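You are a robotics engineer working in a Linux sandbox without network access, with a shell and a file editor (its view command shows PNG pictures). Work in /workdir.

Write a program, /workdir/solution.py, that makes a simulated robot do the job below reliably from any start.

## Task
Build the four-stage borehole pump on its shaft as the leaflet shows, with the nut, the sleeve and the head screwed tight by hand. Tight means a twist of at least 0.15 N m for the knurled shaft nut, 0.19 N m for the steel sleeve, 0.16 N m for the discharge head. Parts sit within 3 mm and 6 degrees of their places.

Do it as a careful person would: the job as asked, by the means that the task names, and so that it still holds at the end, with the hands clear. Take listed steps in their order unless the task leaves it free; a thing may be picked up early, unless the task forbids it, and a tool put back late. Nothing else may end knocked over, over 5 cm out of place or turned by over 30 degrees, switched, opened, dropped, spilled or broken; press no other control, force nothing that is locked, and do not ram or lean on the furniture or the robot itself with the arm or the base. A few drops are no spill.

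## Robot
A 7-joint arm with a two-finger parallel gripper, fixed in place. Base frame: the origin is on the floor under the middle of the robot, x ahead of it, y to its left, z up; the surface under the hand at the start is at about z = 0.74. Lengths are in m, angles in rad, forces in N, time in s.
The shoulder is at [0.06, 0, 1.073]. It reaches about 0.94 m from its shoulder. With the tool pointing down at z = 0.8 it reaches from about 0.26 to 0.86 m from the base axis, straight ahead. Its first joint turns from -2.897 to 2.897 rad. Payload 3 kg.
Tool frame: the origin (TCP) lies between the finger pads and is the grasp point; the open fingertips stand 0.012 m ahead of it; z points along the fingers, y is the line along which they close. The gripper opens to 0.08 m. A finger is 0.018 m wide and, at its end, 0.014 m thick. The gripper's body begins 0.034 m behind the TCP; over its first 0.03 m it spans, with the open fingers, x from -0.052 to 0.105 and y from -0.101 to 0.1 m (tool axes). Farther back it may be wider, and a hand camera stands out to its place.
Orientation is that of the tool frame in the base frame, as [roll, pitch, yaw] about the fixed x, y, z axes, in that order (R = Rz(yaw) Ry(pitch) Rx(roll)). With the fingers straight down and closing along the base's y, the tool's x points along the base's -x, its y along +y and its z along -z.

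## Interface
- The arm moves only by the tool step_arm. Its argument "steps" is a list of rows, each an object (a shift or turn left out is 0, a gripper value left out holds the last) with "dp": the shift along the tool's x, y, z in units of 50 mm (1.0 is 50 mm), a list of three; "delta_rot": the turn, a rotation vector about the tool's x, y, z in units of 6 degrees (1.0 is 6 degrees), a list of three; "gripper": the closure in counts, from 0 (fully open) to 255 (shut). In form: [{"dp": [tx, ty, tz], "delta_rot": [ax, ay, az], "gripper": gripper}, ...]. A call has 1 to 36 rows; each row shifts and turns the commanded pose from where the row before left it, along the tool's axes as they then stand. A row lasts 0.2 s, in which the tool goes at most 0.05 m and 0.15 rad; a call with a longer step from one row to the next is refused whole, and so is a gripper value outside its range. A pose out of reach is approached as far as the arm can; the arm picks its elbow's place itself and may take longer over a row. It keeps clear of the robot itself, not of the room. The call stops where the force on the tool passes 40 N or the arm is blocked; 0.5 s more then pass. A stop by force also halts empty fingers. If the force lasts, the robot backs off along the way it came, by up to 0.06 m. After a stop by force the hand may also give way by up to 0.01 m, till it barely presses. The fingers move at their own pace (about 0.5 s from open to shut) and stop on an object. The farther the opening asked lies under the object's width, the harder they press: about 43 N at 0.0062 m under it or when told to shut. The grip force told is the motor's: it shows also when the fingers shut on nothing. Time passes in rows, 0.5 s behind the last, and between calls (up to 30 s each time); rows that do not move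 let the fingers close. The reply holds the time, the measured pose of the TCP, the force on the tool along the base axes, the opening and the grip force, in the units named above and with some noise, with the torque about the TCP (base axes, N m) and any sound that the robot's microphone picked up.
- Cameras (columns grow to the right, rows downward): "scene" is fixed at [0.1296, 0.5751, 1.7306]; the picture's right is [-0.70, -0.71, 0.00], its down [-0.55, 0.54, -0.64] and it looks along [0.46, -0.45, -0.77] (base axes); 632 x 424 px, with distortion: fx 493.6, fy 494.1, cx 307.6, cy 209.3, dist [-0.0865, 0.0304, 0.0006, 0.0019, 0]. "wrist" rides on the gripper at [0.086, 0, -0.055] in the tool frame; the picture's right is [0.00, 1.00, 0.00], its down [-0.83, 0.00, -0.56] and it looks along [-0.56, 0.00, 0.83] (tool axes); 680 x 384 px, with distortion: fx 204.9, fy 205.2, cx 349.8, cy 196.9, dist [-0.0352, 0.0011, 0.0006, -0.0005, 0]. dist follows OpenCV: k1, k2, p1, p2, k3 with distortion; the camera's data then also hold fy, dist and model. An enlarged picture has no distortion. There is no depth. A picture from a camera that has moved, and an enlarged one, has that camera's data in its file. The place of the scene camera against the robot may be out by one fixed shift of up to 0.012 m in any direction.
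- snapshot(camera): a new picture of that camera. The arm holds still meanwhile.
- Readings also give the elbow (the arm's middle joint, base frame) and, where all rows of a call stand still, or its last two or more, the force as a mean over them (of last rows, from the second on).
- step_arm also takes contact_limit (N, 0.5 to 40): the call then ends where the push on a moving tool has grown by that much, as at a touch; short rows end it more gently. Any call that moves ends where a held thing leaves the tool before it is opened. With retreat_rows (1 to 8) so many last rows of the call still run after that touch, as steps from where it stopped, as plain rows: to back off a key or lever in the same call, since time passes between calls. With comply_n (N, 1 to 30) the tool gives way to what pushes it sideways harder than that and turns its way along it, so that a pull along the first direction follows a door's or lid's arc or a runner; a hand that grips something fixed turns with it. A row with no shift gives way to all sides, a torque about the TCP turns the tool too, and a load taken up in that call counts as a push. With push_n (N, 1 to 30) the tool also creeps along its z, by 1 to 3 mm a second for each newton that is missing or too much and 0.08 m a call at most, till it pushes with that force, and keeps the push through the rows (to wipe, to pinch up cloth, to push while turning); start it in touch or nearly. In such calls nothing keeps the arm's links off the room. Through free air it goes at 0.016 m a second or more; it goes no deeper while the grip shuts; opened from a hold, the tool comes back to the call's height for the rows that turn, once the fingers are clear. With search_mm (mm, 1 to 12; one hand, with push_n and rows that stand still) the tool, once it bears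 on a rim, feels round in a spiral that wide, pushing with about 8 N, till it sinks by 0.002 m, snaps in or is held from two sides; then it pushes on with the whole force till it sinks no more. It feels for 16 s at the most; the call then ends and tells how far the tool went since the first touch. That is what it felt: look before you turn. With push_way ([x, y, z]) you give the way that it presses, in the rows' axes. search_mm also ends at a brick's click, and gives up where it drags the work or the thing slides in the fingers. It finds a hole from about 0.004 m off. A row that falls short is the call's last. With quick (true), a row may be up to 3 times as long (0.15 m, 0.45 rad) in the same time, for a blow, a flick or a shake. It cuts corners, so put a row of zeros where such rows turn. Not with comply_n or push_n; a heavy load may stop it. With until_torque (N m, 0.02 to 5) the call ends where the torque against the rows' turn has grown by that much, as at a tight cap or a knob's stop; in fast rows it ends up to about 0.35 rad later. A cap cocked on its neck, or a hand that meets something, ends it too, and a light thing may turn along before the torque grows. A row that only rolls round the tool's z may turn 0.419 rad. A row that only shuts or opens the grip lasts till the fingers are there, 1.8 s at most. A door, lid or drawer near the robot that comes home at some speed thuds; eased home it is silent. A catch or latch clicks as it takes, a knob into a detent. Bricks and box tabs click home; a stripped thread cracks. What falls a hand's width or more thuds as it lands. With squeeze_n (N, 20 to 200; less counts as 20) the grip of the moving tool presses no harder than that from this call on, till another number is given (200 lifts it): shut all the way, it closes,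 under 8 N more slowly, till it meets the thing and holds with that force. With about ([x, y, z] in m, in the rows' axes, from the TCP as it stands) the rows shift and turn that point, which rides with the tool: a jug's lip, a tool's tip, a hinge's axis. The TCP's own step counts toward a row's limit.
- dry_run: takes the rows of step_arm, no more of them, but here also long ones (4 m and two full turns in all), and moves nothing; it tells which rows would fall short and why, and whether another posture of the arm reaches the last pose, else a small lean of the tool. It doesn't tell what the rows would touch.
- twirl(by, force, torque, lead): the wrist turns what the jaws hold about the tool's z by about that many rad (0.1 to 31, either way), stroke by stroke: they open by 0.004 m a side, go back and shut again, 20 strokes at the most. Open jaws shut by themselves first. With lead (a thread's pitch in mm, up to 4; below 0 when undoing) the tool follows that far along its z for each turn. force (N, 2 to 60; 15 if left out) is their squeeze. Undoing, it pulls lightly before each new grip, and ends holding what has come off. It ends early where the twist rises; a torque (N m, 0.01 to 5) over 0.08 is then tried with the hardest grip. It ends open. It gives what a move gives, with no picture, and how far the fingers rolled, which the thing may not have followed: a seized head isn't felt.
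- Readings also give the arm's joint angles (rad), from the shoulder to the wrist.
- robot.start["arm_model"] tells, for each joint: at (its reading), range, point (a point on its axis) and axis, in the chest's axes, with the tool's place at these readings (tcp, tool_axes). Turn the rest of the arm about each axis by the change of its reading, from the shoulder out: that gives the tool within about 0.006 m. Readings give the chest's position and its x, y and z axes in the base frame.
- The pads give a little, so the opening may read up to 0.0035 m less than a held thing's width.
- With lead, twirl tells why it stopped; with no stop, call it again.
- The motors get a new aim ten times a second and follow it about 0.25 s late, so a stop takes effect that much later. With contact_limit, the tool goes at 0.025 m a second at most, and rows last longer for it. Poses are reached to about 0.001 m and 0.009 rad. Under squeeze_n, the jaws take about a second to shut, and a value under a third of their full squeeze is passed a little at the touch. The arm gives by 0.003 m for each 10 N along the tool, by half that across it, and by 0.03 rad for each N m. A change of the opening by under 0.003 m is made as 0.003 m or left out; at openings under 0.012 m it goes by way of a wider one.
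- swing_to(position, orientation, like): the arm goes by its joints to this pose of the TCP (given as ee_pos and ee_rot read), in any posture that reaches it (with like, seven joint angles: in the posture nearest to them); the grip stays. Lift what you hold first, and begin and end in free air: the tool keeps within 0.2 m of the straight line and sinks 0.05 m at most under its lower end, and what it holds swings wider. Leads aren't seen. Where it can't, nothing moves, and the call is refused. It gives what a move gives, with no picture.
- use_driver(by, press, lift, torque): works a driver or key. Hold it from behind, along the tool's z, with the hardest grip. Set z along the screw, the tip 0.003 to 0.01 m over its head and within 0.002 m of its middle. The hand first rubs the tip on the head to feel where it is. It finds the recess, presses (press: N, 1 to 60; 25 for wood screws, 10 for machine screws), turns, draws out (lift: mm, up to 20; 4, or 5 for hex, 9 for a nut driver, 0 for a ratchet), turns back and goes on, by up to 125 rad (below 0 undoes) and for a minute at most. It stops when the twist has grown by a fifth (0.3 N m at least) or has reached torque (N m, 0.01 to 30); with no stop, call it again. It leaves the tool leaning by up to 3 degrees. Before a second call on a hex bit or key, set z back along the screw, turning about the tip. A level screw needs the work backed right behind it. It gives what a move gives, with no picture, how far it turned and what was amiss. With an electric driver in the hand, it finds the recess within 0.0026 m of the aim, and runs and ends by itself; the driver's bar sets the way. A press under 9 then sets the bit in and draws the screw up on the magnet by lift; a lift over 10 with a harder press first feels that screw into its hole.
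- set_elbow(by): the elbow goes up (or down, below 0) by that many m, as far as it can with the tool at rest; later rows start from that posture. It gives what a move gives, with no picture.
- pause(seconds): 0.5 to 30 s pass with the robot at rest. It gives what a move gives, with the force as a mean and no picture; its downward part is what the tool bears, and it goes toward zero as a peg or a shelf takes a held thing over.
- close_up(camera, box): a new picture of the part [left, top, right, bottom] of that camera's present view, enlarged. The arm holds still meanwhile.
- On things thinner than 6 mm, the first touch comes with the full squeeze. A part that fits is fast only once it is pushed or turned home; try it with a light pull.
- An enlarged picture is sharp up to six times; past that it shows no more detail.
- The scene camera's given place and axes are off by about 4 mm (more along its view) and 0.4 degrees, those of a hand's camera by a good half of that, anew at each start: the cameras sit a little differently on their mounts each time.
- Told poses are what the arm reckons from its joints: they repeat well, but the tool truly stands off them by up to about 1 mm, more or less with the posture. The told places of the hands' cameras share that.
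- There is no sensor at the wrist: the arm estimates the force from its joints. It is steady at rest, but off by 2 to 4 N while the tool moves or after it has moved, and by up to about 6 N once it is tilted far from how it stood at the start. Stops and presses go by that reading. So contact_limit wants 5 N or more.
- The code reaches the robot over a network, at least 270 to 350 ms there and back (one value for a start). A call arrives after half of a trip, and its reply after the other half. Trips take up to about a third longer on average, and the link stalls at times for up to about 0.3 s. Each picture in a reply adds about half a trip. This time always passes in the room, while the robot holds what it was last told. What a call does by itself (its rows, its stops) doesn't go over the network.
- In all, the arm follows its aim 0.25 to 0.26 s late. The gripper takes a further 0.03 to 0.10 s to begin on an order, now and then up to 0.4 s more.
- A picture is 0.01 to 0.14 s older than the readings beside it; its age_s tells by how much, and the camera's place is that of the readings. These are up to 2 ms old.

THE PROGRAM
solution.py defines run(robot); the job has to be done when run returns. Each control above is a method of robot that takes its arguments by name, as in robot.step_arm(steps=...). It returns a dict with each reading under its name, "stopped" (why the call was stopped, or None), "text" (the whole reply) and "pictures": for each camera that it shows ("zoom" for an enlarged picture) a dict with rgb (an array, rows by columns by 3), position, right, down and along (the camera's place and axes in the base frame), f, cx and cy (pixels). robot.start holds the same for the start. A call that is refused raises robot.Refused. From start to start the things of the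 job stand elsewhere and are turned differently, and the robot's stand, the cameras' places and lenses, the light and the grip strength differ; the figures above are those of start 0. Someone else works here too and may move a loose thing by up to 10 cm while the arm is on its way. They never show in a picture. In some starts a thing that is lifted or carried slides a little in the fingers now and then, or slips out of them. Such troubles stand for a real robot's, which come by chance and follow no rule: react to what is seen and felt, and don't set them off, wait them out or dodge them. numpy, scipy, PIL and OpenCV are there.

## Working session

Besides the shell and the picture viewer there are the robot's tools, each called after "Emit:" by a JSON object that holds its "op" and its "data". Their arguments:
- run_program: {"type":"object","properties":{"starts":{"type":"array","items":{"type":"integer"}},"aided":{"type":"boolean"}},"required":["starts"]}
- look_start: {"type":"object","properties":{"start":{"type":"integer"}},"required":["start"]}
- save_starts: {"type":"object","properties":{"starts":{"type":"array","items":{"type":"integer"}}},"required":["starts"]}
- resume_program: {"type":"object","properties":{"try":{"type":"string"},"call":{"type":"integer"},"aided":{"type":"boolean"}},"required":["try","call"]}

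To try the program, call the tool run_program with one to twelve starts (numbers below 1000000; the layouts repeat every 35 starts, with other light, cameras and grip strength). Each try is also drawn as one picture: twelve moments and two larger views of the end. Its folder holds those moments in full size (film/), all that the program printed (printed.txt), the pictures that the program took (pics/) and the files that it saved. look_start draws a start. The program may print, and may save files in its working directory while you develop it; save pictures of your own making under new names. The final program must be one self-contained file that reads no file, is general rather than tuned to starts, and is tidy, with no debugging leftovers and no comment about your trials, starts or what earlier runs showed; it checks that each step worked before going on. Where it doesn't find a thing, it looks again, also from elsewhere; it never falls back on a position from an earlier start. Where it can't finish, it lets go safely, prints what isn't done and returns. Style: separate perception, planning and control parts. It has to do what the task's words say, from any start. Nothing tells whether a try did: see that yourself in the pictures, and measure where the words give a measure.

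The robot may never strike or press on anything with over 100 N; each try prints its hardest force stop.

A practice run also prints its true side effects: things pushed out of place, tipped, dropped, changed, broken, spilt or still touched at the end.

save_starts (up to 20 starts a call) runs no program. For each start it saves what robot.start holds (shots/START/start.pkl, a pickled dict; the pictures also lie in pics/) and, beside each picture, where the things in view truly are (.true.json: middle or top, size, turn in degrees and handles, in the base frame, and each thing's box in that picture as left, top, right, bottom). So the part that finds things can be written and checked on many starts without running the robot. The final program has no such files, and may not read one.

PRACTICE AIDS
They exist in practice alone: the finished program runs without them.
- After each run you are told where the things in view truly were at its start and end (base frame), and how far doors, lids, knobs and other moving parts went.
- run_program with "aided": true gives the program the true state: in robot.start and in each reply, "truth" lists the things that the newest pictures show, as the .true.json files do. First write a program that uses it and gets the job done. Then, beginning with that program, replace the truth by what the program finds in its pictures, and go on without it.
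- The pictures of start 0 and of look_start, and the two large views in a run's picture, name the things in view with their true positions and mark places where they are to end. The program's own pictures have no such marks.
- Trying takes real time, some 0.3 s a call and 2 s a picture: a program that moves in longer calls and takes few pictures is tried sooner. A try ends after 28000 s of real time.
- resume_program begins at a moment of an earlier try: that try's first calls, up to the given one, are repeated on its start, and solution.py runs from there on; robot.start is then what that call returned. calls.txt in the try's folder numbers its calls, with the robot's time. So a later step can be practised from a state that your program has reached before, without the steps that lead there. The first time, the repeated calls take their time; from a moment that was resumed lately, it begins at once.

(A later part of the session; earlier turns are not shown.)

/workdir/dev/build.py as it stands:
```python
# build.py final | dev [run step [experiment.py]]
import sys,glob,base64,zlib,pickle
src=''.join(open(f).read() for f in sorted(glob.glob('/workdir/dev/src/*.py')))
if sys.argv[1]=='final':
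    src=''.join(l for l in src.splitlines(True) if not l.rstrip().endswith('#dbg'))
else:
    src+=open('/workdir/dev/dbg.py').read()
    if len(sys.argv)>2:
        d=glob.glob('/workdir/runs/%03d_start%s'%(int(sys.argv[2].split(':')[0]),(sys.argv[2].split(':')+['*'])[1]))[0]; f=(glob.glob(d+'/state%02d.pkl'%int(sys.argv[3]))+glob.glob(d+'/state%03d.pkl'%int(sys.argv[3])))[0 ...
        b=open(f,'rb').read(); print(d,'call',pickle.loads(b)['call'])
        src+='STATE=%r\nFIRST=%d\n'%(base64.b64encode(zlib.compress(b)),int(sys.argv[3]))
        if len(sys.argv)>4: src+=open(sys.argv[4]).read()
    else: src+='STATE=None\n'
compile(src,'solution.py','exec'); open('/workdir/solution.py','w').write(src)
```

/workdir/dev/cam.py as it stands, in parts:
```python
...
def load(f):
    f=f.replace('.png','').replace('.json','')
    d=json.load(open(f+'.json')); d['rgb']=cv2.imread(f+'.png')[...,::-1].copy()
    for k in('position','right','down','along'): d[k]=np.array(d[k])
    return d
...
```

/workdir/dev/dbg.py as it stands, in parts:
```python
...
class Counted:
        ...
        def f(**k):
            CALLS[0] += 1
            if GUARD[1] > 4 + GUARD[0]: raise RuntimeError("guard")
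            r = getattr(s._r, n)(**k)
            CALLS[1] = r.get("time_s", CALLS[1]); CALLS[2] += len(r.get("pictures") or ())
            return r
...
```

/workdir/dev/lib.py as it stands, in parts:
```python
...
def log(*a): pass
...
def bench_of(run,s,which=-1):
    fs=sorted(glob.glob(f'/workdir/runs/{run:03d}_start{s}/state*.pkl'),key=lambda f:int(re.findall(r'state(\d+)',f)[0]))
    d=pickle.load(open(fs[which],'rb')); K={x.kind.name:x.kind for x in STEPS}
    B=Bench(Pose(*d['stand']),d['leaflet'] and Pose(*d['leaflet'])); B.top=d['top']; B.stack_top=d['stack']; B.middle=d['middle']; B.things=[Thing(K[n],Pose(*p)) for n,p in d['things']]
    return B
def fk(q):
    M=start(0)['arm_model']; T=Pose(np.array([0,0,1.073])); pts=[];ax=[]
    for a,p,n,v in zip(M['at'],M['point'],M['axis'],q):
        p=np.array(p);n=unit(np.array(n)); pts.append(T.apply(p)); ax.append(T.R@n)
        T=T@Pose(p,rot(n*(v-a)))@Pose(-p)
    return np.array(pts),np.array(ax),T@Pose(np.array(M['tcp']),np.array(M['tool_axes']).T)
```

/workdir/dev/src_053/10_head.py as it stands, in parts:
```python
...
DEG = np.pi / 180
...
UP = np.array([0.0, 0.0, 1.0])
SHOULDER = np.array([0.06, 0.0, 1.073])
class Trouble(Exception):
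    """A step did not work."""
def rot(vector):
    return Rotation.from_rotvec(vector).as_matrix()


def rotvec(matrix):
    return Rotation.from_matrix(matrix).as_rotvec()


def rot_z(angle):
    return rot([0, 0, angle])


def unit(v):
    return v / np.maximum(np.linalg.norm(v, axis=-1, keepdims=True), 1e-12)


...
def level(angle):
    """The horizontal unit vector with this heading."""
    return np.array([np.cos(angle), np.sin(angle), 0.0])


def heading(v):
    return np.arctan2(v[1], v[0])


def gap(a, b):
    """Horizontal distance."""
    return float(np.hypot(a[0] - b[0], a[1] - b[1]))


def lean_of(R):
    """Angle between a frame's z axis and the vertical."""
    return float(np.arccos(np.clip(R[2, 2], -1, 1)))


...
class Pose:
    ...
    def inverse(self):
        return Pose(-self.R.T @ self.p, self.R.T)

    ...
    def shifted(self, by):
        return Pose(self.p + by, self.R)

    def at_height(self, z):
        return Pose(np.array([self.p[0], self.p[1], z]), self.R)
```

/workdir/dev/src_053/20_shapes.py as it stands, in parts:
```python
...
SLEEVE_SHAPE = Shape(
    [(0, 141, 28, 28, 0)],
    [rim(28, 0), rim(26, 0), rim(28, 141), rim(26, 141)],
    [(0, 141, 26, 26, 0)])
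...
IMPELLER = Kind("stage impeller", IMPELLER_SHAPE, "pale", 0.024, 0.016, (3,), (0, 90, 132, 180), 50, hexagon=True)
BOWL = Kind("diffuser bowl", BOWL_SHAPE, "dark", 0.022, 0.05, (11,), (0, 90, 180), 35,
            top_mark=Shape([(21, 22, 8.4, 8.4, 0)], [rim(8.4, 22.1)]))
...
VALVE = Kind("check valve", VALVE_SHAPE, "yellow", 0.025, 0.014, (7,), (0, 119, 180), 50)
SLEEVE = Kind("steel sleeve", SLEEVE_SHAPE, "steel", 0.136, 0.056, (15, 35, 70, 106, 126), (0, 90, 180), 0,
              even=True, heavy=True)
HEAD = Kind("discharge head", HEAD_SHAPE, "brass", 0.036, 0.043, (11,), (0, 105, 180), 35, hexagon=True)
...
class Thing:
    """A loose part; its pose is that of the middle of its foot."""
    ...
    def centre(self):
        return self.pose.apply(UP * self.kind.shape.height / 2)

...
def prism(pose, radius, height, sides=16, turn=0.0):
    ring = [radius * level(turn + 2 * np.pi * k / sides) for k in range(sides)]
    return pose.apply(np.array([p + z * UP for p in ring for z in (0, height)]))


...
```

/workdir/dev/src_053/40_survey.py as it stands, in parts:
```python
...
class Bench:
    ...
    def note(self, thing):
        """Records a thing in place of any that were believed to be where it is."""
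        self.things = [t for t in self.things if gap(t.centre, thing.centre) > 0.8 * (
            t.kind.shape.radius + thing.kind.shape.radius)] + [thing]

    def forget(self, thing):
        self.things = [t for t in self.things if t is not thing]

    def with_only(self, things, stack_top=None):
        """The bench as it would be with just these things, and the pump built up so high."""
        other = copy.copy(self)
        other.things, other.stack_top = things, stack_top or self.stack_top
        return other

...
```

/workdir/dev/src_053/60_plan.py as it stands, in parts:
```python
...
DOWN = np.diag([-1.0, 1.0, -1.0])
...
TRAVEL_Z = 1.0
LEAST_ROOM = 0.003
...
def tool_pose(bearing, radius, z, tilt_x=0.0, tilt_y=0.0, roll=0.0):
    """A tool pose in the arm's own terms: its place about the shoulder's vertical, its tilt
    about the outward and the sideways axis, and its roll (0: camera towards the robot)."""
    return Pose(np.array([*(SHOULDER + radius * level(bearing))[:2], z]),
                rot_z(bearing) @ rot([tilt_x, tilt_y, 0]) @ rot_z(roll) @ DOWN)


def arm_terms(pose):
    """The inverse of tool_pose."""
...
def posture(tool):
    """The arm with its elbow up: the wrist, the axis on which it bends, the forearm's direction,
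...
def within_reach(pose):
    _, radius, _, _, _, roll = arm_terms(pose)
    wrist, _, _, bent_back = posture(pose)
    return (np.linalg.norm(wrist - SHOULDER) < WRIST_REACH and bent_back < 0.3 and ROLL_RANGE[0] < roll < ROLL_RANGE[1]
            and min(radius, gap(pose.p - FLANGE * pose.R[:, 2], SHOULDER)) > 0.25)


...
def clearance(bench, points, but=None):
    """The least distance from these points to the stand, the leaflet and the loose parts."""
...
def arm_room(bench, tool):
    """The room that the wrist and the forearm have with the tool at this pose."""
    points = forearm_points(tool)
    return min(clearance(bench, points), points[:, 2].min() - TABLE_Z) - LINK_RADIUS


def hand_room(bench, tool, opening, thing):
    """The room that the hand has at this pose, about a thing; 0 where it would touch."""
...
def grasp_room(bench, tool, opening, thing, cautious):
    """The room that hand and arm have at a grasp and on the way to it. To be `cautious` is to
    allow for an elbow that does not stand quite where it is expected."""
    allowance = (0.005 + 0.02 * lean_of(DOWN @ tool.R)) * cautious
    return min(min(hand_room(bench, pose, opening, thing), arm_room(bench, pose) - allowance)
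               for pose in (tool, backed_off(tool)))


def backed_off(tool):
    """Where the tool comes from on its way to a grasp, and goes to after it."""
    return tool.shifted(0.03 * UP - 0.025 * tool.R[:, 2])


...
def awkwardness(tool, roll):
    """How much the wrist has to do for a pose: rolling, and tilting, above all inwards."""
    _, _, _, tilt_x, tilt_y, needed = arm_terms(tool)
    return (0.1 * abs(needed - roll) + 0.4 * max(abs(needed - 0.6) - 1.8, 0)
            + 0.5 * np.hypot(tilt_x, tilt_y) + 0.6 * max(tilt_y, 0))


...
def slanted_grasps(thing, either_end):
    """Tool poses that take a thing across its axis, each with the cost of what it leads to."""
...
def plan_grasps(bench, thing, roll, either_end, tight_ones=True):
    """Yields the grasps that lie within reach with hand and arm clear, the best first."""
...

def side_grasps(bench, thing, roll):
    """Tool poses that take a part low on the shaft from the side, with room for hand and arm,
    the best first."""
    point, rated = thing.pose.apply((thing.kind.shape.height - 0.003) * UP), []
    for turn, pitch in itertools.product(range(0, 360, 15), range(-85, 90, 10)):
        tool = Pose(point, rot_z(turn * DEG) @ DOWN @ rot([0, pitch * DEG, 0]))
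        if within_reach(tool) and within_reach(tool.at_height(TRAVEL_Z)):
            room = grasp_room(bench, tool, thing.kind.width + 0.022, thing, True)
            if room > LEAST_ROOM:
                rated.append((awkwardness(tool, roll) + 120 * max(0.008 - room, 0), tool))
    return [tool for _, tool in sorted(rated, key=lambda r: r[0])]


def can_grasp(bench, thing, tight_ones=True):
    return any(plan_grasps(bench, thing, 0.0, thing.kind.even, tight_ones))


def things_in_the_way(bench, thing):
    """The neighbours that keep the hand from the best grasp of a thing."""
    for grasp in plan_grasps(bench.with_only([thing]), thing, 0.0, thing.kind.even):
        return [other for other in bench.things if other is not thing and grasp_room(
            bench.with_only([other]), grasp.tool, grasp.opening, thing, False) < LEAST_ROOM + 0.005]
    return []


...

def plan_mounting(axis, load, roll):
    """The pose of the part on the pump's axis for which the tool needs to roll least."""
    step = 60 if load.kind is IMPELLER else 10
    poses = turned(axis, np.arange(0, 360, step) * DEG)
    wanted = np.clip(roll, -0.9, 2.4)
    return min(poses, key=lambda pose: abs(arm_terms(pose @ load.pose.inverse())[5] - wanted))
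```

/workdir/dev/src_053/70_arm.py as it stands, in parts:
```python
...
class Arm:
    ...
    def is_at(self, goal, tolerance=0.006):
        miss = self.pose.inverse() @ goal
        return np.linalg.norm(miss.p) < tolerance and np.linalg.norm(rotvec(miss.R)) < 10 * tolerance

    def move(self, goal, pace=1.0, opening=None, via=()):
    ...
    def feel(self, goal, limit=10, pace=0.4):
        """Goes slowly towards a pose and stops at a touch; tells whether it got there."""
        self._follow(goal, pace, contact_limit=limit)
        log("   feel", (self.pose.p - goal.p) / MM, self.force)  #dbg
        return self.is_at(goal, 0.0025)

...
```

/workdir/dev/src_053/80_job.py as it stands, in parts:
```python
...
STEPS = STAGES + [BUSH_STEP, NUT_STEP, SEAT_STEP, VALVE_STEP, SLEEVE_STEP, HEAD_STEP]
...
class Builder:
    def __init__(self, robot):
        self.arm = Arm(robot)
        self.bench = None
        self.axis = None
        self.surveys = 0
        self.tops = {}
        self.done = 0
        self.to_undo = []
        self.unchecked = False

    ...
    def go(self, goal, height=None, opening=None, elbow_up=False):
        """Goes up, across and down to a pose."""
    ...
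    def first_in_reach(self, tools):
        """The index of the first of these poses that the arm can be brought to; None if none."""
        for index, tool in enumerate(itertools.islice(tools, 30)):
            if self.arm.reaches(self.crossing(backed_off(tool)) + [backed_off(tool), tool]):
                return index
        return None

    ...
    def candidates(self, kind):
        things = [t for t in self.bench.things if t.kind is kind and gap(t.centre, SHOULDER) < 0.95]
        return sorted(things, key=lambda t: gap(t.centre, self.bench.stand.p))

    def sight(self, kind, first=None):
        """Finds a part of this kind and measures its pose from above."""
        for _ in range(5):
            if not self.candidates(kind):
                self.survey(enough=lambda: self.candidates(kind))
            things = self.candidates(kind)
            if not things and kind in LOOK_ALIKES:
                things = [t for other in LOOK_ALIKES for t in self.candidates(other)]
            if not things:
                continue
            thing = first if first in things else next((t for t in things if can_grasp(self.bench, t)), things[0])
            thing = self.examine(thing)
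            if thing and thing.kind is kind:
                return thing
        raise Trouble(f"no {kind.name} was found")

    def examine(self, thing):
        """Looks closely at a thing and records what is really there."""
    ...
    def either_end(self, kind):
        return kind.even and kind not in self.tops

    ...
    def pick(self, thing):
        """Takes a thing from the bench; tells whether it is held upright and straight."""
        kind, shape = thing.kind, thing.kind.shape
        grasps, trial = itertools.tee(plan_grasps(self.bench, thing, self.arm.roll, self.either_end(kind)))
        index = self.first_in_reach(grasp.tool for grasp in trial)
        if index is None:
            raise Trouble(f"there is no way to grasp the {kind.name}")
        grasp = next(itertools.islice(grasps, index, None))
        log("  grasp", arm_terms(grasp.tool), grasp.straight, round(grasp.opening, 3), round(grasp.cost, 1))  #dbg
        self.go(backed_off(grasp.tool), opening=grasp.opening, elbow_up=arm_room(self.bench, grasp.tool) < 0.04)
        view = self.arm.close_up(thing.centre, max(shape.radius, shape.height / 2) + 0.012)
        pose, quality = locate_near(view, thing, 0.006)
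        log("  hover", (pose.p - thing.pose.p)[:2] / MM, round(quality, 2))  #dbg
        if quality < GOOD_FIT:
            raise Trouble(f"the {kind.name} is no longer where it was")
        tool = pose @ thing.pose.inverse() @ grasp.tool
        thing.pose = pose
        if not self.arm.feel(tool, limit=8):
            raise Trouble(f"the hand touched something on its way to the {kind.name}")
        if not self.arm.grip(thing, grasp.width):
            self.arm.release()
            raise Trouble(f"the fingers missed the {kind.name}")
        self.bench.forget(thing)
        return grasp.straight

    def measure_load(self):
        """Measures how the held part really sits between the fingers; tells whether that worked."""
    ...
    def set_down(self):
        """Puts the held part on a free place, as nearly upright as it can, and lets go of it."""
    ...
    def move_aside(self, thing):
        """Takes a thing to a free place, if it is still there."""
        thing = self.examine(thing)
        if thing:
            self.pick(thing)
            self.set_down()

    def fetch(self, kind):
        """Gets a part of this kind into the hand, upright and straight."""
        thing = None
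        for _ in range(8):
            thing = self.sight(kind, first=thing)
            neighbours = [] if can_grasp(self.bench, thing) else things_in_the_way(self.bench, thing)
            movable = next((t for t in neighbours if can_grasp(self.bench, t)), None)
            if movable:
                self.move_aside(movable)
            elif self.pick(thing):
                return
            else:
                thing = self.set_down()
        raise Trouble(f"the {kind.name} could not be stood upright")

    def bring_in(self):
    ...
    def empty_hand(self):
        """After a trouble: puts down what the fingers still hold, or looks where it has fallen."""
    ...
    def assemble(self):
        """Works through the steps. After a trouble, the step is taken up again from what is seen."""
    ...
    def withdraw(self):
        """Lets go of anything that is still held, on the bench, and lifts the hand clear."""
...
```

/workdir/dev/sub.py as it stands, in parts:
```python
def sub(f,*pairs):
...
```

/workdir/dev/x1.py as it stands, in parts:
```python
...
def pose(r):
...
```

```bash
cd /workdir; cat > /tmp/t.py <<'P'
exec(open('/workdir/dev/lib.py').read())
import time
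fs=sorted(glob.glob('/workdir/runs/054_start122/state*.pkl')); k=[i for i,f in enumerate(fs) if int(f[-7:-4])>=500][0]
B=bench_of(54,122,k); th=B.things[0]; print(th.kind.name,th.centre,B.leaflet.p, heading(B.stand.p-SHOULDER), heading(th.centre-SHOULDER))
t=time.time()
for g in plan_grasps(B,th,0.5,False):
    b=backed_off(g.tool)
    print(arm_terms(g.tool).round(2),round(g.cost,1),'arm',[round(arm_room(B,Pose(g.tool.p+s*(b.p-g.tool.p),b.R)),3) for s in (0,.33,.66,1)],'hand',round(hand_room(B,g.tool,g.opening,th),3))
print(time.time()-t)
C=list(slanted_grasps(th,False)); print(len(C))
R=[(t,c) for t,c in C if within_reach(t) and within_reach(t.at_height(TRAVEL_Z))]; print(len(R))
rows=sorted(((min(arm_room(B,t),arm_room(B,backed_off(t))),hand_room(B,t,0.076,th),c,lean_of(DOWN@t.R),arm_terms(t)) for t,c in R),key=lambda r:-min(r[0]-0.005-0.02*r[3],r[1]))
for r in rows[:10]: print(np.round(r[:4],3),r[4].round(2))
P
python3 /tmp/t.py
```

```text
discharge head [0.6727 0.5256 0.7592] [0.6592 0.6428 0.74  ] 0.6900684050132991 0.7090003708201428
[ 0.71  0.81  0.77 -0.89 -0.55  2.12] 10.7 arm [np.float64(0.033), np.float64(0.038), np.float64(0.042), np.float64(0.048)] hand 0.003
[ 0.71  0.81  0.77 -0.97 -0.59  2.12] 10.9 arm [np.float64(0.039), np.float64(0.045), np.float64(0.051), np.float64(0.057)] hand 0.005
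[ 0.71  0.81  0.77 -0.03 -0.08 -0.32] 11.2 arm [np.float64(0.013), np.float64(0.023), np.float64(0.035), np.float64(0.049)] hand 0.032
[ 0.71  0.81  0.77  0.02 -0.08  0.29] 11.3 arm [np.float64(0.012), np.float64(0.022), np.float64(0.034), np.float64(0.048)] hand 0.032
[ 0.71  0.81  0.77 -0.02 -0.08 -0.24] 11.3 arm [np.float64(0.013), np.float64(0.022), np.float64(0.034), np.float64(0.049)] hand 0.038
[ 0.71  0.81  0.77  0.02 -0.09  0.2 ] 11.3 arm [np.float64(0.012), np.float64(0.021), np.float64(0.034), np.float64(0.048)] hand 0.038
[ 0.71  0.81  0.77 -0.01 -0.09 -0.15] 11.3 arm [np.float64(0.012), np.float64(0.022), np.float64(0.034), np.float64(0.048)] hand 0.04
[ 0.71  0.81  0.77  0.01 -0.09  0.11] 11.4 arm [np.float64(0.012), np.float64(0.021), np.float64(0.033), np.float64(0.048)] hand 0.04
[ 0.71  0.81  0.77 -0.01 -0.09 -0.06] 11.4 arm [np.float64(0.012), np.float64(0.021), np.float64(0.034), np.float64(0.048)] hand 0.042
[ 0.71  0.81  0.77  0.   -0.09  0.03] 11.4 arm [np.float64(0.012), np.float64(0.021), np.float64(0.033), np.float64(0.048)] hand 0.042
[ 0.72  0.8   0.77 -0.82 -0.5   2.11] 11.5 arm [np.float64(0.029), np.float64(0.033), np.float64(0.038), np.float64(0.045)] hand 0.008
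[ 0.72  0.8   0.77 -0.71 -0.34  2.03] 11.5 arm [np.float64(0.028), np.float64(0.032), np.float64(0.039), np.float64(0.048)] hand 0.004
[ 0.71  0.81  0.77 -0.77 -0.57  2.21] 9.8 arm [np.float64(0.011), np.float64(0.014), np.float64(0.018), np.float64(0.026)] hand 0.012
[ 0.71  0.81  0.77 -0.84 -0.62  2.21] 9.8 arm [np.float64(0.017), np.float64(0.022), np.float64(0.027), np.float64(0.033)] hand 0.011
[ 0.71  0.81  0.77 -0.67 -0.41  2.12] 10.0 arm [np.float64(0.012), np.float64(0.015), np.float64(0.022), np.float64(0.031)] hand 0.009
[ 0.71  0.81  0.77 -0.91 -0.67  2.21] 10.1 arm [np.float64(0.022), np.float64(0.028), np.float64(0.034), np.float64(0.04)] hand 0.012
[ 0.71  0.81  0.77 -0.74 -0.46  2.12] 10.2 arm [np.float64(0.018), np.float64(0.021), np.float64(0.027), np.float64(0.035)] hand 0.007
[ 0.71  0.81  0.77 -0.6  -0.36  2.12] 10.2 arm [np.float64(0.007), np.float64(0.011), np.float64(0.018), np.float64(0.029)] hand 0.007
[ 0.71  0.81  0.77 -0.82 -0.5   2.12] 10.4 arm [np.float64(0.025), np.float64(0.029), np.float64(0.034), np.float64(0.041)] hand 0.005
[ 0.71  0.81  0.77 -0.7  -0.52  2.21] 10.6 arm [np.float64(0.004), np.float64(0.007), np.float64(0.012), np.float64(0.021)] hand 0.014
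[ 0.71  0.81  0.77 -0.89 -0.55  2.12] 10.7 arm [np.float64(0.033), np.float64(0.038), np.float64(0.042), np.float64(0.048)] hand 0.003
[ 0.71  0.81  0.77 -0.63 -0.31  2.03] 10.7 arm [np.float64(0.019), np.float64(0.023), np.float64(0.031), np.float64(0.041)] hand 0.003
[ 0.71  0.81  0.77 -0.52 -0.32 -1.02] 10.7 arm [np.float64(0.004), np.float64(0.009), np.float64(0.018), np.float64(0.03)] hand 0.006
[ 0.71  0.81  0.77 -0.97 -0.59  2.12] 10.9 arm [np.float64(0.039), np.float64(0.045), np.float64(0.051), np.float64(0.057)] hand 0.005
3.360186815261841
3024
750
[0.04  0.007 9.825 1.134] [ 0.72  0.8   0.77 -0.97 -0.59  2.11]
[ 0.014  0.011 13.844  0.087] [ 0.71  0.8   0.77 -0.05 -0.07  2.46]
[ 0.014  0.012 10.967  0.087] [ 0.71  0.8   0.77 -0.05 -0.07 -0.68]
[ 0.015  0.007 10.967  0.087] [ 0.71  0.8   0.77 -0.06 -0.06 -0.77]
[ 0.015  0.007 13.844  0.087] [ 0.71  0.8   0.77 -0.06 -0.06  2.38]
[0.013 0.032 9.967 0.087] [ 0.71  0.81  0.77 -0.03 -0.08 -0.32]
[0.037 0.006 9.461 1.047] [ 0.72  0.8   0.77 -0.9  -0.54  2.11]
[0.013 0.038 9.967 0.087] [ 0.71  0.81  0.77 -0.02 -0.08 -0.24]
[0.012 0.032 9.967 0.087] [ 0.71  0.81  0.77  0.02 -0.08  0.29]
[ 0.012  0.007 10.967  0.087] [ 0.7   0.8   0.77  0.06 -0.07  0.73]
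```

```bash
cd /workdir; cat > /tmp/t.py <<'P'
exec(open('/workdir/dev/lib.py').read())
fs=sorted(glob.glob('/workdir/runs/054_start122/state*.pkl')); k=[i for i,f in enumerate(fs) if int(f[-7:-4])>=500][0]
B=bench_of(54,122,k)
Q=[[0.916,1.094,-0.183,1.25,-1.161,0.55,-1.232],[0.95,1.07,-0.22,1.3,-1.32,0.52,-1.1],[1.02,1.18,-0.3,1.21,-1.45,0.67,-0.88],[0.99,1.09,-0.26,1.29,-1.41,0.55,-0.99],[0.96,1.1,-0.23,1.27,-1.32,0.54,-1.08]]
G=[[0.71,0.81,0.77,-0.77,-0.41,2.07],[0.72,0.81,0.77,-0.83,-0.49,2.11],[0.71,0.81,0.77,-0.94,-0.64,2.17],[0.71,0.81,0.77,-0.88,-0.57,2.15],[0.72,0.81,0.77,-0.82,-0.49,2.11]]
for q,g in zip(Q,G):
    pts,ax,T=fk(q); t=tool_pose(*g); print(arm_terms(T).round(2),g,'wrist',pts[4],'planned',posture(t)[0],round(arm_room(B,t),3))
P
python3 /tmp/t.py; sed -n 497,502p runs/054_start122/calls.txt | cut -c1-400
```

```text
[ 0.73  0.81  0.79 -0.62 -0.6   2.33] [0.71, 0.81, 0.77, -0.77, -0.41, 2.07] wrist [0.5153 0.4672 0.9419] planned [0.513  0.5013 0.9248] 0.03
[ 0.74  0.8   0.79 -0.64 -0.68  2.38] [0.72, 0.81, 0.77, -0.83, -0.49, 2.11] wrist [0.5079 0.4649 0.9438] planned [0.5009 0.5043 0.9168] 0.035
[ 0.72  0.81  0.77 -0.82 -0.78  2.33] [0.71, 0.81, 0.77, -0.94, -0.64, 2.17] wrist [0.4983 0.4807 0.9099] planned [0.4925 0.5    0.8998] 0.031
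[ 0.74  0.8   0.79 -0.69 -0.73  2.38] [0.71, 0.81, 0.77, -0.88, -0.57, 2.15] wrist [0.5013 0.4716 0.9378] planned [0.4997 0.4982 0.909 ] 0.03
[ 0.74  0.8   0.78 -0.66 -0.68  2.36] [0.72, 0.81, 0.77, -0.82, -0.49, 2.11] wrist [0.5069 0.4694 0.9351] planned [0.5019 0.5028 0.9176] 0.034
497 1099.1 s set_elbow
498 1101.3 s step_arm
499 1101.6 s close_up
500 1104.7 s step_arm
501 1109.3 s step_arm
502 1113.6 s step_arm
```

```bash
cd /workdir; awk -F'[][ ]' '($2>=36 && $2<=82) || /^Step 1:/' runs/054_start119/printed.txt | grep -v "^ee_\|^force\|^time\|STEP\|settle" | cut -c1-170 | head -32; echo; awk -F'[][ ]' '($2>=432 && $2<=462) || /^Step 14:/' runs/054_start142/printed.txt | grep -v "^ee_\|^force\|^time\|STEP" | cut -c1-170
```

```text
[36 78 p20]   hover [ 0.418  -0.3125] 0.88
[37 82 p20]    feel [ 0.9536 -0.7327  0.1   ] [1.8 0.5 0.6]
[38 84 p20]    grip 0.015 26.8
[40 88 p20]    ! stopped in row 10: the held thing left the tool; the commanded pose is thud [0.5408 0.363  0.9406] [ 0.4 -0.1 -0.8] 0.0 
Step 1: the stage impeller slipped in the fingers.
[54 115 p26] survey [('impeller', 0.447, 0.626), ('seat', 0.379, 0.582), ('bowl', 0.455, 0.222), ('impeller', 0.425, 0.495), ('impeller', 0.457, 0.433), ('sleeve', 0.667,
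[57 121 p27]   on pump [-0.   -0.03 19.44] 0.48690337300509556 0.35
[59 123 p28]   on pump [ 0.1  -0.03  6.27] 0.08383710148025025 0.23
[61 127 p28]    feel [-0.2528  0.3439  0.    ] [ 1.   0.  -0.8]
[62 128 p28]    probe 0.0094 0.0096 0.0
[66 134 p29]   look stage impeller [0.4582 0.4266 0.7533] [ 0.95 -5.93] 132 [0.28, 0.28, 0.38, 0.37, 0.83]
[67 134 p29]   grasp [ 0.8293  0.5857  0.7673  0.2825 -0.4825  1.0294] False 0.058 5.5
[70 152 p30]   hover [0.12 1.48] 0.75
[71 158 p30]    ! stopped in row 6: the force on the tool changed by as much as was aske None [0.4548 0.4323 0.7705] [-0.3 -1.9 -2.5] 0.0576 
[71 158 p30]    feel [ 0.05 -0.68  3.28] [-0.3 -1.9 -2.5]
Step 1: the hand touched something on its way to the stage impeller.
[74 163 p31]   look stage impeller [0.4582 0.4265 0.7533] [-0.31 -1.71] 132 [0.83, 0.31, 0.32]
[75 163 p31]   grasp [ 0.8292  0.5855  0.7673  0.2856 -0.4807  1.0359] False 0.058 5.5
[78 180 p32]   hover [0.3894 1.0292] 0.76
[79 186 p32]    ! stopped in row 6: the force on the tool changed by as much as was aske None [0.4548 0.4306 0.7705] [ 0.5 -2.7  0.1] 0.0576 
[79 186 p32]    feel [-0.13 -1.74  3.28] [ 0.5 -2.7  0.1]
Step 1: the hand touched something on its way to the stage impeller.
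[82 192 p33]   look stage impeller [0.4585 0.4266 0.7533] [-0.2129 -0.9529] 132 [0.82, 0.34, 0.33]

[434 992 p93]   in hand [ 0.01 -1.13  6.84] [-0.0677  0.4082 -0.0178] 0.96
[437 996 p93]    settle [ 0.0533  0.0047 -0.8406] [-0.0078 -0.117   0.143 ]
[438 998 p93]    feel [-0.3467  0.1047  0.6594] [-0.6 -1.2 -2.6]
[442 1002 p93]    ! stopped in row 1: the force on the tool passed its limit at 40 N (the  None [ 0.6049 -0.0477  0.974 ] [-0.8  2.4  1.1] 0.0 
Step 14: the discharge head slipped in the fingers.
[456 1026 p99] survey []
[458 1031 p100]   on pump [ 0.15 -0.09  4.6 ] 0.3034170297536791 0.93
[460 1035 p100]    feel [0.2905 0.2318 0.3996] [ 0.1  0.5 -0.2]
[462 1037 p100]    settle [0.4905 0.1318 0.4996] [ 0.3977  0.1924 -0.0968]
```

```bash
cd /workdir; cat dev/sub.py; cat > /tmp/e.py <<'P'
exec(open('dev/sub.py').read())
sub('60_plan.py',
('''def side_grasps(bench''','''def untried_first(grasps, blocked):
    """The same grasps, with those last that resemble a pose at which the hand was blocked."""
    alike = []
    for grasp in grasps:
        if any(grasp.tool.is_near(tool, 0.01, 25 * DEG) for tool in blocked):
            alike.append(grasp)
        else:
            yield grasp
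    yield from alike


def follow_part(grasp, before, after):
    """The grasp's tool pose for a part whose pose has been measured anew. Only a straight grasp
    follows the part's turn about its own axis."""
    if grasp.straight:
        return after @ before.inverse() @ grasp.tool
    return Pose(after.p, rot(np.cross(before.R[:, 2], after.R[:, 2]))) @ Pose(-before.p) @ grasp.tool


def side_grasps(bench'''),
('''def plan_mounting(''','''def plan_raking(bench, load, thing, roll):
    """Pairs of tool poses between which the free end of the held sleeve, hooked behind a thing,
    draws it towards the robot, the best pair first."""
    outline, hook, rated = thing.outline(), 0.007, []
    for swing, lean, spin, length in itertools.product(
            (0, -15, 15, -30, 30), (45, 50, 55, 60), (90, -90), (0.1, 0.07, 0.04)):
        frame = rot_z(heading(thing.centre - SHOULDER) + swing * DEG)
        way, slanted = frame[:, 0], frame @ rot([0, -lean * DEG, 0])
        behind = ((outline - thing.centre) @ way).max() + hook * np.tan(lean * DEG) + 0.003
        lip = Pose(thing.centre + behind * way).at_height(outline[:, 2].max() - hook).p
        tool = Pose(np.zeros(3), slanted @ rot_z(spin * DEG) @ DOWN)
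        axis = tool.R @ load.pose.R[:, 2]
        tool.p = lip + SLEEVE_SHAPE.radius * unit(UP - axis * axis[2]) - tool.R @ load.pose.p
        if not (within_reach(tool) and within_reach(tool.at_height(TRAVEL_Z))):
            continue
        moved = np.vstack([outline, *(prism(tool @ load.pose, SLEEVE_SHAPE.radius, z) for z in (0.04, 0.08, 0.12))])
        room = min(min(clearance(bench, moved - pull * way, but=thing),
                       grasp_room(bench, tool.shifted(-pull * way), SLEEVE.width, thing, True))
                   for pull in np.linspace(0, length, 4))
        if room > LEAST_ROOM:
            cost = awkwardness(tool, roll) - 20 * length * np.cos(swing * DEG) + 120 * max(0.012 - room, 0)
            rated.append((cost, tool, tool.shifted(-length * way)))
    return [(start, end) for _, start, end in sorted(rated, key=lambda r: r[0])]


def plan_mounting('''))
sub('10_head.py',('''    def at_height(self, z):''','''    def is_near(self, other, distance, angle):
        miss = self.inverse() @ other
        return np.linalg.norm(miss.p) < distance and np.linalg.norm(rotvec(miss.R)) < angle

    def at_height(self, z):'''))
sub('70_arm.py',('''        miss = self.pose.inverse() @ goal
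        return np.linalg.norm(miss.p) < tolerance and np.linalg.norm(rotvec(miss.R)) < 10 * tolerance
''','''        return self.pose.is_near(goal, tolerance, 10 * tolerance)
'''))
sub('80_job.py',
('''        self.tops = {}
''','''        self.tops = {}
        self.blocked = []
'''),
('''gap(t.centre, SHOULDER) < 0.95]''','''gap(t.centre, SHOULDER) < 1.0]'''),
('''        raise Trouble(f"no {kind.name} was found")''','''        raise Trouble(f"no {kind.name} was found within reach")'''),
('''        grasps, trial = itertools.tee(plan_grasps(self.bench, thing, self.arm.roll, self.either_end(kind)))
''','''        grasps, trial = itertools.tee(
            untried_first(plan_grasps(self.bench, thing, self.arm.roll, self.either_end(kind)), self.blocked))
'''),
('''        tool = pose @ thing.pose.inverse() @ grasp.tool
''','''        tool = follow_part(grasp, thing.pose, pose)
'''),
('''        if not self.arm.feel(tool, limit=8):
            raise Trouble(f"the hand touched something on its way to the {kind.name}")
        if not self.arm.grip''','''        if not self.arm.feel(tool, limit=8):
            self.blocked.append(tool)
            raise Trouble(f"the hand touched something on its way to the {kind.name}")
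        if not self.arm.grip'''),
('''    def fetch(self, kind):''','''    def rake_in(self, thing):
        """Draws a thing that the fingers cannot get at nearer, with the end of the sleeve."""
        arm = self.arm
        held = Thing(SLEEVE, Pose(SLEEVE.grip_height * UP, DOWN))
        if thing.kind is SLEEVE or not self.candidates(SLEEVE) or not plan_raking(self.bench, held, thing, 0.0):
            self.bench.forget(thing)
            raise Trouble(f"the {thing.kind.name} lies out of reach")
        self.fetch(SLEEVE)
        for _ in range(2):
            self.measure_load()
            pulls = plan_raking(self.bench, arm.load, thing, arm.roll)
            index = self.first_in_reach(start for start, _ in pulls)
            if index is None:
                raise Trouble(f"the sleeve does not reach the {thing.kind.name}")
            start, end = pulls[index]
            log("  rake", arm_terms(start), arm_terms(end), len(pulls))  #dbg
            self.go(start.shifted(0.025 * UP))
        if arm.feel(start, limit=8):
            arm.feel(end)
        self.bench.note(thing.moved(Pose((arm.pose.p - start.p) * [0.8, 0.8, 0])))
        self.bench.forget(thing)
        self.set_down()

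    def fetch(self, kind):'''),
('''            neighbours = [] if can_grasp(self.bench, thing) else things_in_the_way(self.bench, thing)
            movable = next((t for t in neighbours if can_grasp(self.bench, t)), None)
            if movable:
                self.move_aside(movable)
            elif self.pick(thing):
                return
            else:
                thing = self.set_down()
        raise Trouble(f"the {kind.name} could not be stood upright")
''','''            if not can_grasp(self.bench, thing):
                self.make_room_for(thing)
            elif self.pick(thing):
                return
            else:
                thing = self.set_down()
        raise Trouble(f"the {kind.name} could not be stood upright")
'''),
('''    def fetch(self, kind):''','''    def make_room_for(self, thing):
        """Moves a neighbour that keeps the hand from a thing, or else the thing itself."""
        for neighbour in things_in_the_way(self.bench, thing):
            if can_grasp(self.bench, neighbour):
                return self.move_aside(neighbour)
        self.rake_in(thing)

    def fetch(self, kind):'''))
P
python3 /tmp/e.py; ls runs/053_start116/*.pkl | tail -4; cat > /tmp/t.py <<'P'
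exec(open('/workdir/dev/lib.py').read())
import time
B=bench_of(53,116,-1); th=[t for t in B.things if t.kind is BOWL][0]; print(th.centre,gap(th.centre,SHOULDER),B.leaflet.p, clearance(B,th.outline(),th))
held = Thing(SLEEVE, Pose(SLEEVE.grip_height * UP, DOWN)); print(held.centre)
for d in (-0.04,0,0.01,0.02,0.03):
    t2=th.moved(Pose(d*level(heading(th.centre-SHOULDER)))); B2=B.with_only([t for t in B.things if t is not th]+[t2])
    t=time.time(); R=plan_raking(B2,held,t2,0.0); print(d,len(R),round(time.time()-t,1),[(arm_terms(a).round(2),gap(a.p,b.p)) for a,b in R[:1]])
P
python3 /tmp/t.py
```

```text
def sub(f,*pairs):
    f='/workdir/dev/src/'+f; s=open(f).read()
    for a,b in pairs:
        if isinstance(a,tuple):
            i=s.index(a[0]); j=s.index(a[1],i) if a[1] else len(s); s=s[:i]+b+s[j:]
        else:
            assert a in s,a
            s=s.replace(a,b)
    open(f,'w').write(s)
runs/053_start116/state204.pkl
runs/053_start116/state229.pkl
runs/053_start116/state236.pkl
runs/053_start116/state288.pkl
[0.8964 0.4567 0.751 ] 0.9529883525443887 [0.6253 0.6492 0.74  ] 0.09208284406586145
[0.     0.     0.0655]
-0.04 70 0.7 [(array([ 0.5 ,  0.87,  0.87,  0.  , -0.79,  1.57]), 0.10000000000000002)]
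0 41 0.6 [(array([ 0.5 ,  0.91,  0.87,  0.  , -0.79,  1.57]), 0.09999999999999999)]
0.01 14 0.3 [(array([ 0.48,  0.91,  0.86,  0.26, -0.92, -1.29]), 0.09999999999999995)]
0.02 0 0.0 []
0.03 0 0.0 []
```

```bash
cd /workdir; cat > dev/exp/onestep.py <<'P'
def experiment(b):
    del STEPS[b.done + 1:]
    b.assemble(); b.withdraw()
P
python3 dev/build.py dev 53:116 236 dev/exp/onestep.py
```

```text
/workdir/runs/053_start116 call 236
```

Emit:
{"op": "resume_program", "data": {"try": "053_start116", "call": 236}}

```text
start 116: the program ran to its end; ended at 617 s after 98 calls; force stops 0; side effects: none; picture: runs/055_start116/film.png
truly, at the start (base frame, m): stage impeller middle [0.289, 0.616, 0.751], turned -32.0 degrees; diffuser bowl middle [0.614, 0.302, 0.751], turned -56.0 degrees; stage impeller middle [0.448, 0.633, 0.751], turned -44.0 degrees; diffuser bowl middle [0.51, 0.247, 0.751], turned -124.0 degrees; stage impeller middle [0.81, 0.472, 0.751], turned 79.0 degrees; diffuser bowl middle [0.853, 0.387, 0.751], turned -7.0 degrees; stage impeller middle [0.493, 0.34, 0.751], turned 84.0 degrees; diffuser bowl middle [0.773, 0.317, 0.751], turned 50.0 degrees; shaft bush middle [0.345, 0.338, 0.746], turned -62.0 degrees; valve seat middle [0.365, 0.545, 0.758], turned -49.0 degrees; check valve middle [0.415, 0.735, 0.752], turned -157.0 degrees; knurled shaft nut middle [0.613, 0.558, 0.746], turned -3.0 degrees; steel sleeve middle [0.71, 0.176, 0.768], turned -30.0 degrees; discharge head middle [0.64, 0.416, 0.759], turned 137.0 degrees
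truly, at the end (base frame, m): 
   grip 0.0493 30.2
[321 599 p19]   in hand [-0.17 -1.33  0.29] [-0.0512 -0.4359  0.0001] 0.86
[323 602 p19]    settle [-0.1078  0.2397  0.1186] [-0.0935 -0.0406  0.0848]
[324 604 p19]    feel [-0.2078 -0.4603  0.7186] [0.5 0.1 0.4]
[329 610 p19]    settle [-0.5078 -0.0603  0.3186] [-0.0935 -0.0406  0.0275]
[330 612 p19]    feel [-0.2078  0.1397  0.0186] [0.  0.7 0.5]
[330 612 p19]   foot at 118.52
[333 614 p20]   on pump [-1.0418 -0.0481 -0.5157] 0.018047097520137223 0.75
END [334, 617.1, 20]
```

```bash
cd /workdir; grep -v "^ee_\|^force\|^time\|settle" runs/055_start116/printed.txt | cut -c1-190 | head -50; cat > /tmp/t.py <<'P'
exec(open('/workdir/dev/lib.py').read())
fs=sorted(glob.glob('/workdir/runs/055_start116/film/*.png')); print(fs)
P
python3 /tmp/t.py
```

```text
[237 0 p1] STEP 7 diffuser bowl [0.202, 1.257, 0.349, 1.059, -0.618, 0.199, -2.918]
[240 450 p2]   look diffuser bowl [0.8634 0.3981 0.751 ] [11.14 11.44] 180 [0.09, 0.09, 0.11, 0.07]
[243 456 p4]   look diffuser bowl [0.8948 0.4561 0.751 ] [-1.59 -0.59] 0 [0.88, 0.88, 0.83]
[245 463 p5]   look steel sleeve [0.709  0.1731 0.768 ] [-2.5  -3.01] 90 [0.76, 0.16, 0.76]
[246 463 p5]   grasp [ 0.2995  0.647   0.768  -0.     -0.     -0.8221] False 0.074 3.5
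[249 472 p6]   hover [1.73 2.07] 0.74
[250 475 p6]    feel [-0.6732 -0.3152 -0.4   ] [ 0.   0.  -0.6]
[251 477 p6]    grip first 0.0562 29.4
[252 478 p6]    grip 0.056 29.3
[253 478 p6]   set down [ 0.25  0.54  0.85  1.57 -0.   -1.57] 180
[257 487 p7]   in hand [-0.0797  0.101   0.7132] [-0.0002 -0.5297 -0.    ] 0.96
[258 490 p7]    feel [ 0.7378 -0.3689  0.3757] [-3.7 -1.5 -1.6]
[263 499 p8]   look steel sleeve [0.5802 0.1339 0.8105] [-8.72 -0.39] 0 [0.82, 0.84]
[264 499 p8]   grasp [ 0.252   0.5371  0.876   0.      0.     -1.0374] True 0.074 0.0
[266 501 p9]   hover [ 0.1828 -0.2009] 0.85
[267 505 p9]    feel [ 0.0612  0.0896 -0.2   ] [-1.   0.8 -0.6]
[268 506 p9]    grip first 0.0562 30.6
[269 508 p9]    grip 0.0562 30.8
[270 508 p10]   in hand [-2.16 -0.29  0.7 ] [-0.1021 -0.5894  0.0003] 0.91
[271 508 p10]   rake [ 0.4876  0.9029  0.864   0.2364 -0.84   -1.2965] [ 0.454   0.8071  0.864   0.2644 -0.8316 -1.2629] 45
[275 517 p11]   in hand [1.51 0.35 0.32] [0.2264 0.5664 0.0002] 0.98
[276 517 p11]   rake [ 0.4861  0.9029  0.8639  0.2376 -0.8397 -1.295 ] [ 0.4524  0.8071  0.8639  0.2658 -0.8312 -1.2613] 45
[278 522 p11]    feel [-0.373   0.4948  0.5053] [-1.4 -1.9 -3. ]
[279 527 p11]    feel [ 0.5815  0.8226 -0.4947] [ 0.1 -1.4 -4.3]
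[280 527 p11]   set down [ 0.4073  0.5441  0.877  -0.004  -0.0023 -1.0481] 0
[284 534 p12]   in hand [ 3.66 -0.01  0.26] [-0.21  1.56 -0.  ] 0.9
[285 534 p12]   set down [ 0.4077  0.5443  0.8774 -0.0276 -0.0159 -1.0485] 0
[287 536 p13]   in hand [0.1766 0.4231 0.4216] [-0.0781  0.0262 -0.    ] 0.93
[288 539 p13]    feel [0.4581 0.3047 0.4917] [-0.3  0.3 -1.2]
[293 547 p14]   look diffuser bowl [0.8383 0.3856 0.751 ] [  0.86 -15.93] 0 [0.9, 0.9, 0.71]
[294 547 p14]   grasp [ 0.4601  0.8686  0.762  -0.1539 -0.5005 -0.2983] False 0.068 2.6
[297 554 p15]   hover [ 0.8386 -0.6678] 0.86
[298 557 p15]    feel [0.4068 0.0225 0.1   ] [ 1.2 -1.1  0.6]
[299 559 p15]    grip 0.049 30.4
[300 559 p15]   set down [ 0.1449  0.5704  0.7624  0.2624 -0.4547  0.5233] 0
[304 567 p16]   in hand [-0.2514 -0.8304  0.7774] [0.0233 0.0783 0.    ] 0.79
[305 570 p16]    feel [ 0.3106 -0.37    1.1225] [-0.7 -1.2  1.3]
[311 582 p16]    swung [ 0.07  0.07  0.08  1.96 -0.01  1.12 -0.53]
[313 584 p17]   look diffuser bowl [0.6244 0.0813 0.751 ] [-1.0877 -0.2831] 0 [0.88, 0.86, 0.69]
[314 584 p17]   grasp [ 0.143   0.5702  0.762   0.     -0.      0.4759] True 0.068 0.0
[316 588 p18]   hover [ 0.2452 -0.2506] 0.86
[317 591 p18]    feel [-0.0159  0.0893  0.    ] [ 0.4 -0.2  0.1]
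[318 593 p18]    grip 0.0493 30.2
[321 599 p19]   in hand [-0.17 -1.33  0.29] [-0.0512 -0.4359  0.0001] 0.86
[324 604 p19]    feel [-0.2078 -0.4603  0.7186] [0.5 0.1 0.4]
[330 612 p19]    feel [-0.2078  0.1397  0.0186] [0.  0.7 0.5]
[330 612 p19]   foot at 118.52
[333 614 p20]   on pump [-1.0418 -0.0481 -0.5157] 0.018047097520137223 0.75
END [334, 617.1, 20]                                                                                                                                                                          
['/workdir/runs/055_start116/film/00_0s.png', '/workdir/runs/055_start116/film/01_21s.png', '/workdir/runs/055_start116/film/02_52s.png', '/workdir/runs/055_start116/film/03_97s.png', '/workdir/runs/055_start116/film/04_123s.png', '/workdir/runs/055_start116/film/05_156s.png', '/workdir/runs/055_start116/film/06_196s.png', '/workdir/runs/055_start116/film/07_243s.png', '/workdir/runs/055_start116/film/08_302s.png', '/workdir/runs/055_start116/film/09_419s.png', '/workdir/runs/055_start116/film/10_517s.png', '/workdir/runs/055_start116/film/11_617s.png']
```

View /workdir/runs/055_start116/film.png

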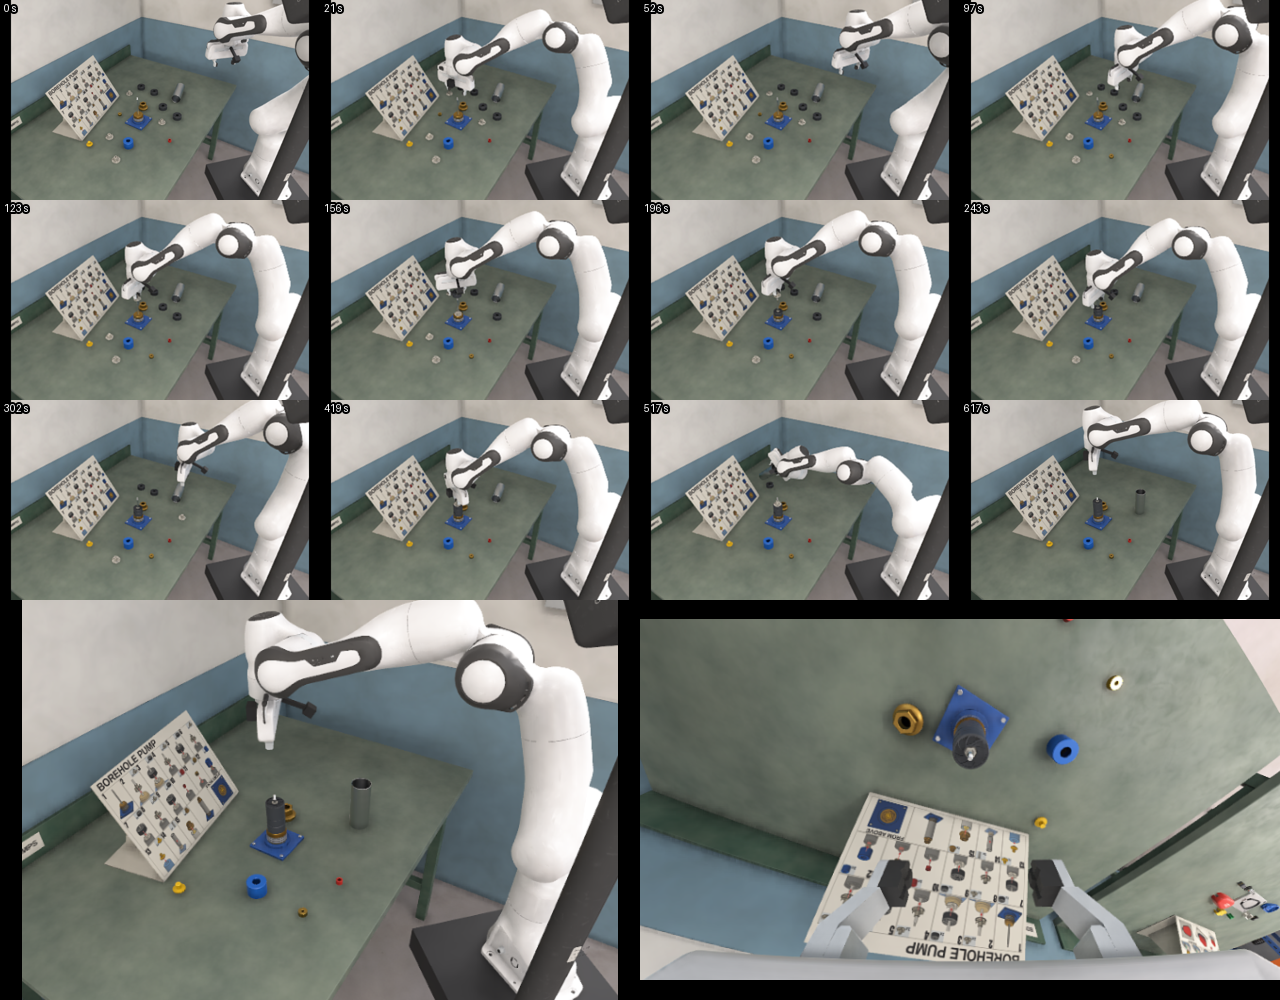

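```bash
cd /workdir; cat > dev/exp/rake.py <<'P'
def experiment(b):
    for kind in (IMPELLER, VALVE, BOWL, HEAD, IMPELLER):
        try:
            GUARD[1] = 0
            t = b.examine(max(b.candidates(kind), key=lambda t: gap(t.centre, SHOULDER)))
            r0 = t.centre.copy(); before = list(b.bench.things)
            b.rake_in(t)
            t = min(b.candidates(kind), key=lambda t: gap(t.centre, r0))
            t = b.sight(kind, first=t)
            print("RAKED", kind.name, r0, t.centre, round(gap(r0, SHOULDER) - gap(t.centre, SHOULDER), 3), t.upright)
        except Trouble as e:
            print("RAKED", kind.name, e); b.empty_hand()
P
ls runs/053_start105/*.pkl | head -1; python3 dev/build.py dev 53:105 $(ls runs/053_start105/*.pkl | head -1 | grep -o '[0-9]*.pkl' | tr -d .pkl | sed 's/^0*//') dev/exp/rake.py
```

```text
runs/053_start105/state030.pkl
/workdir/runs/053_start105 call 30
```

Emit:
{"op": "resume_program", "data": {"try": "053_start105", "call": 30}}

```text
start 105: the program ran to its end; ended at 429 s after 189 calls; force stops 0; side effects: none; picture: runs/056_start105/film.png
truly, at the start (base frame, m): stage impeller middle [0.402, 0.199, 0.751], turned 1.0 degrees; diffuser bowl middle [0.645, -0.311, 0.751], turned 102.0 degrees; stage impeller middle [0.703, 0.239, 0.751], turned -90.0 degrees; diffuser bowl middle [0.811, -0.159, 0.751], turned -10.0 degrees; stage impeller middle [0.553, -0.101, 0.751], turned -120.0 degrees; diffuser bowl middle [0.815, -0.275, 0.751], turned 4.0 degrees; stage impeller middle [0.788, 0.467, 0.751], turned 145.0 degrees; diffuser bowl middle [0.685, -0.169, 0.751], turned 63.0 degrees; shaft bush middle [0.543, 0.178, 0.746], turned 46.0 degrees; valve seat middle [0.501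, 0.114, 0.758], turned 88.0 degrees; check valve middle [0.774, 0.327, 0.752], turned 113.0 degrees; knurled shaft nut middle [0.735, 0.165, 0.746], turned -165.0 degrees; steel sleeve middle [0.54, -0.221, 0.768], turned 14.0 degrees; discharge head middle [0.733, -0.046, 0.759], turned 142.0 degrees
truly, at the end (base frame, m): stage impeller middle [0.402, 0.199, 0.751], turned 1.0 degrees; diffuser bowl middle [0.645, -0.311, 0.751], turned 102.0 degrees; stage impeller middle [0.703, 0.239, 0.751], turned -90.0 degrees; stage impeller middle [0.553, -0.101, 0.751], turned -120.0 degrees; diffuser bowl middle [0.724, -0.252, 0.751], turned -1.0 degrees; stage impeller middle [0.649, 0.37, 0.751], turned 145.0 degrees; diffuser bowl middle [0.685, -0.169, 0.751], turned 63.0 degrees; shaft bush middle [0.543, 0.178, 0.746], turned 46.0 degrees; valve seat middle [0.501, 0.114, 0.758], turned 88.0 degrees; check valve middle [0.696, 0.288, 0.752], turned 108.0 degrees; steel sleeve middle [0.497, 0.323, 0.811], turned -12.0 degrees
7  0.0704] [ 0.1 -1.2 -3.5]
[208 411 p41]    feel [ 0.6553 -0.182   0.6704] [ 1.8  1.4 -3.4]
[209 411 p41]   set down [ 0.64  0.54  0.88  0.   -0.    1.57] 0
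[213 418 p42]   in hand [ 0.1118  0.618  -0.6832] [-0.0989 -0.1304 -0.    ] 0.96
[214 422 p42]    feel [ 0.3244 -0.5079 -0.3709] [-0.3  0.8 -3.1]
[219 429 p43]   look stage impeller [0.6503 0.3706 0.751 ] [  3.62 -13.49] 0 [0.89, 0.89, 0.56]
RAKED stage impeller [0.713  0.4281 0.751 ] [0.6503 0.3706 0.751 ] 0.084 True
END [219, 428.8, 43]
```

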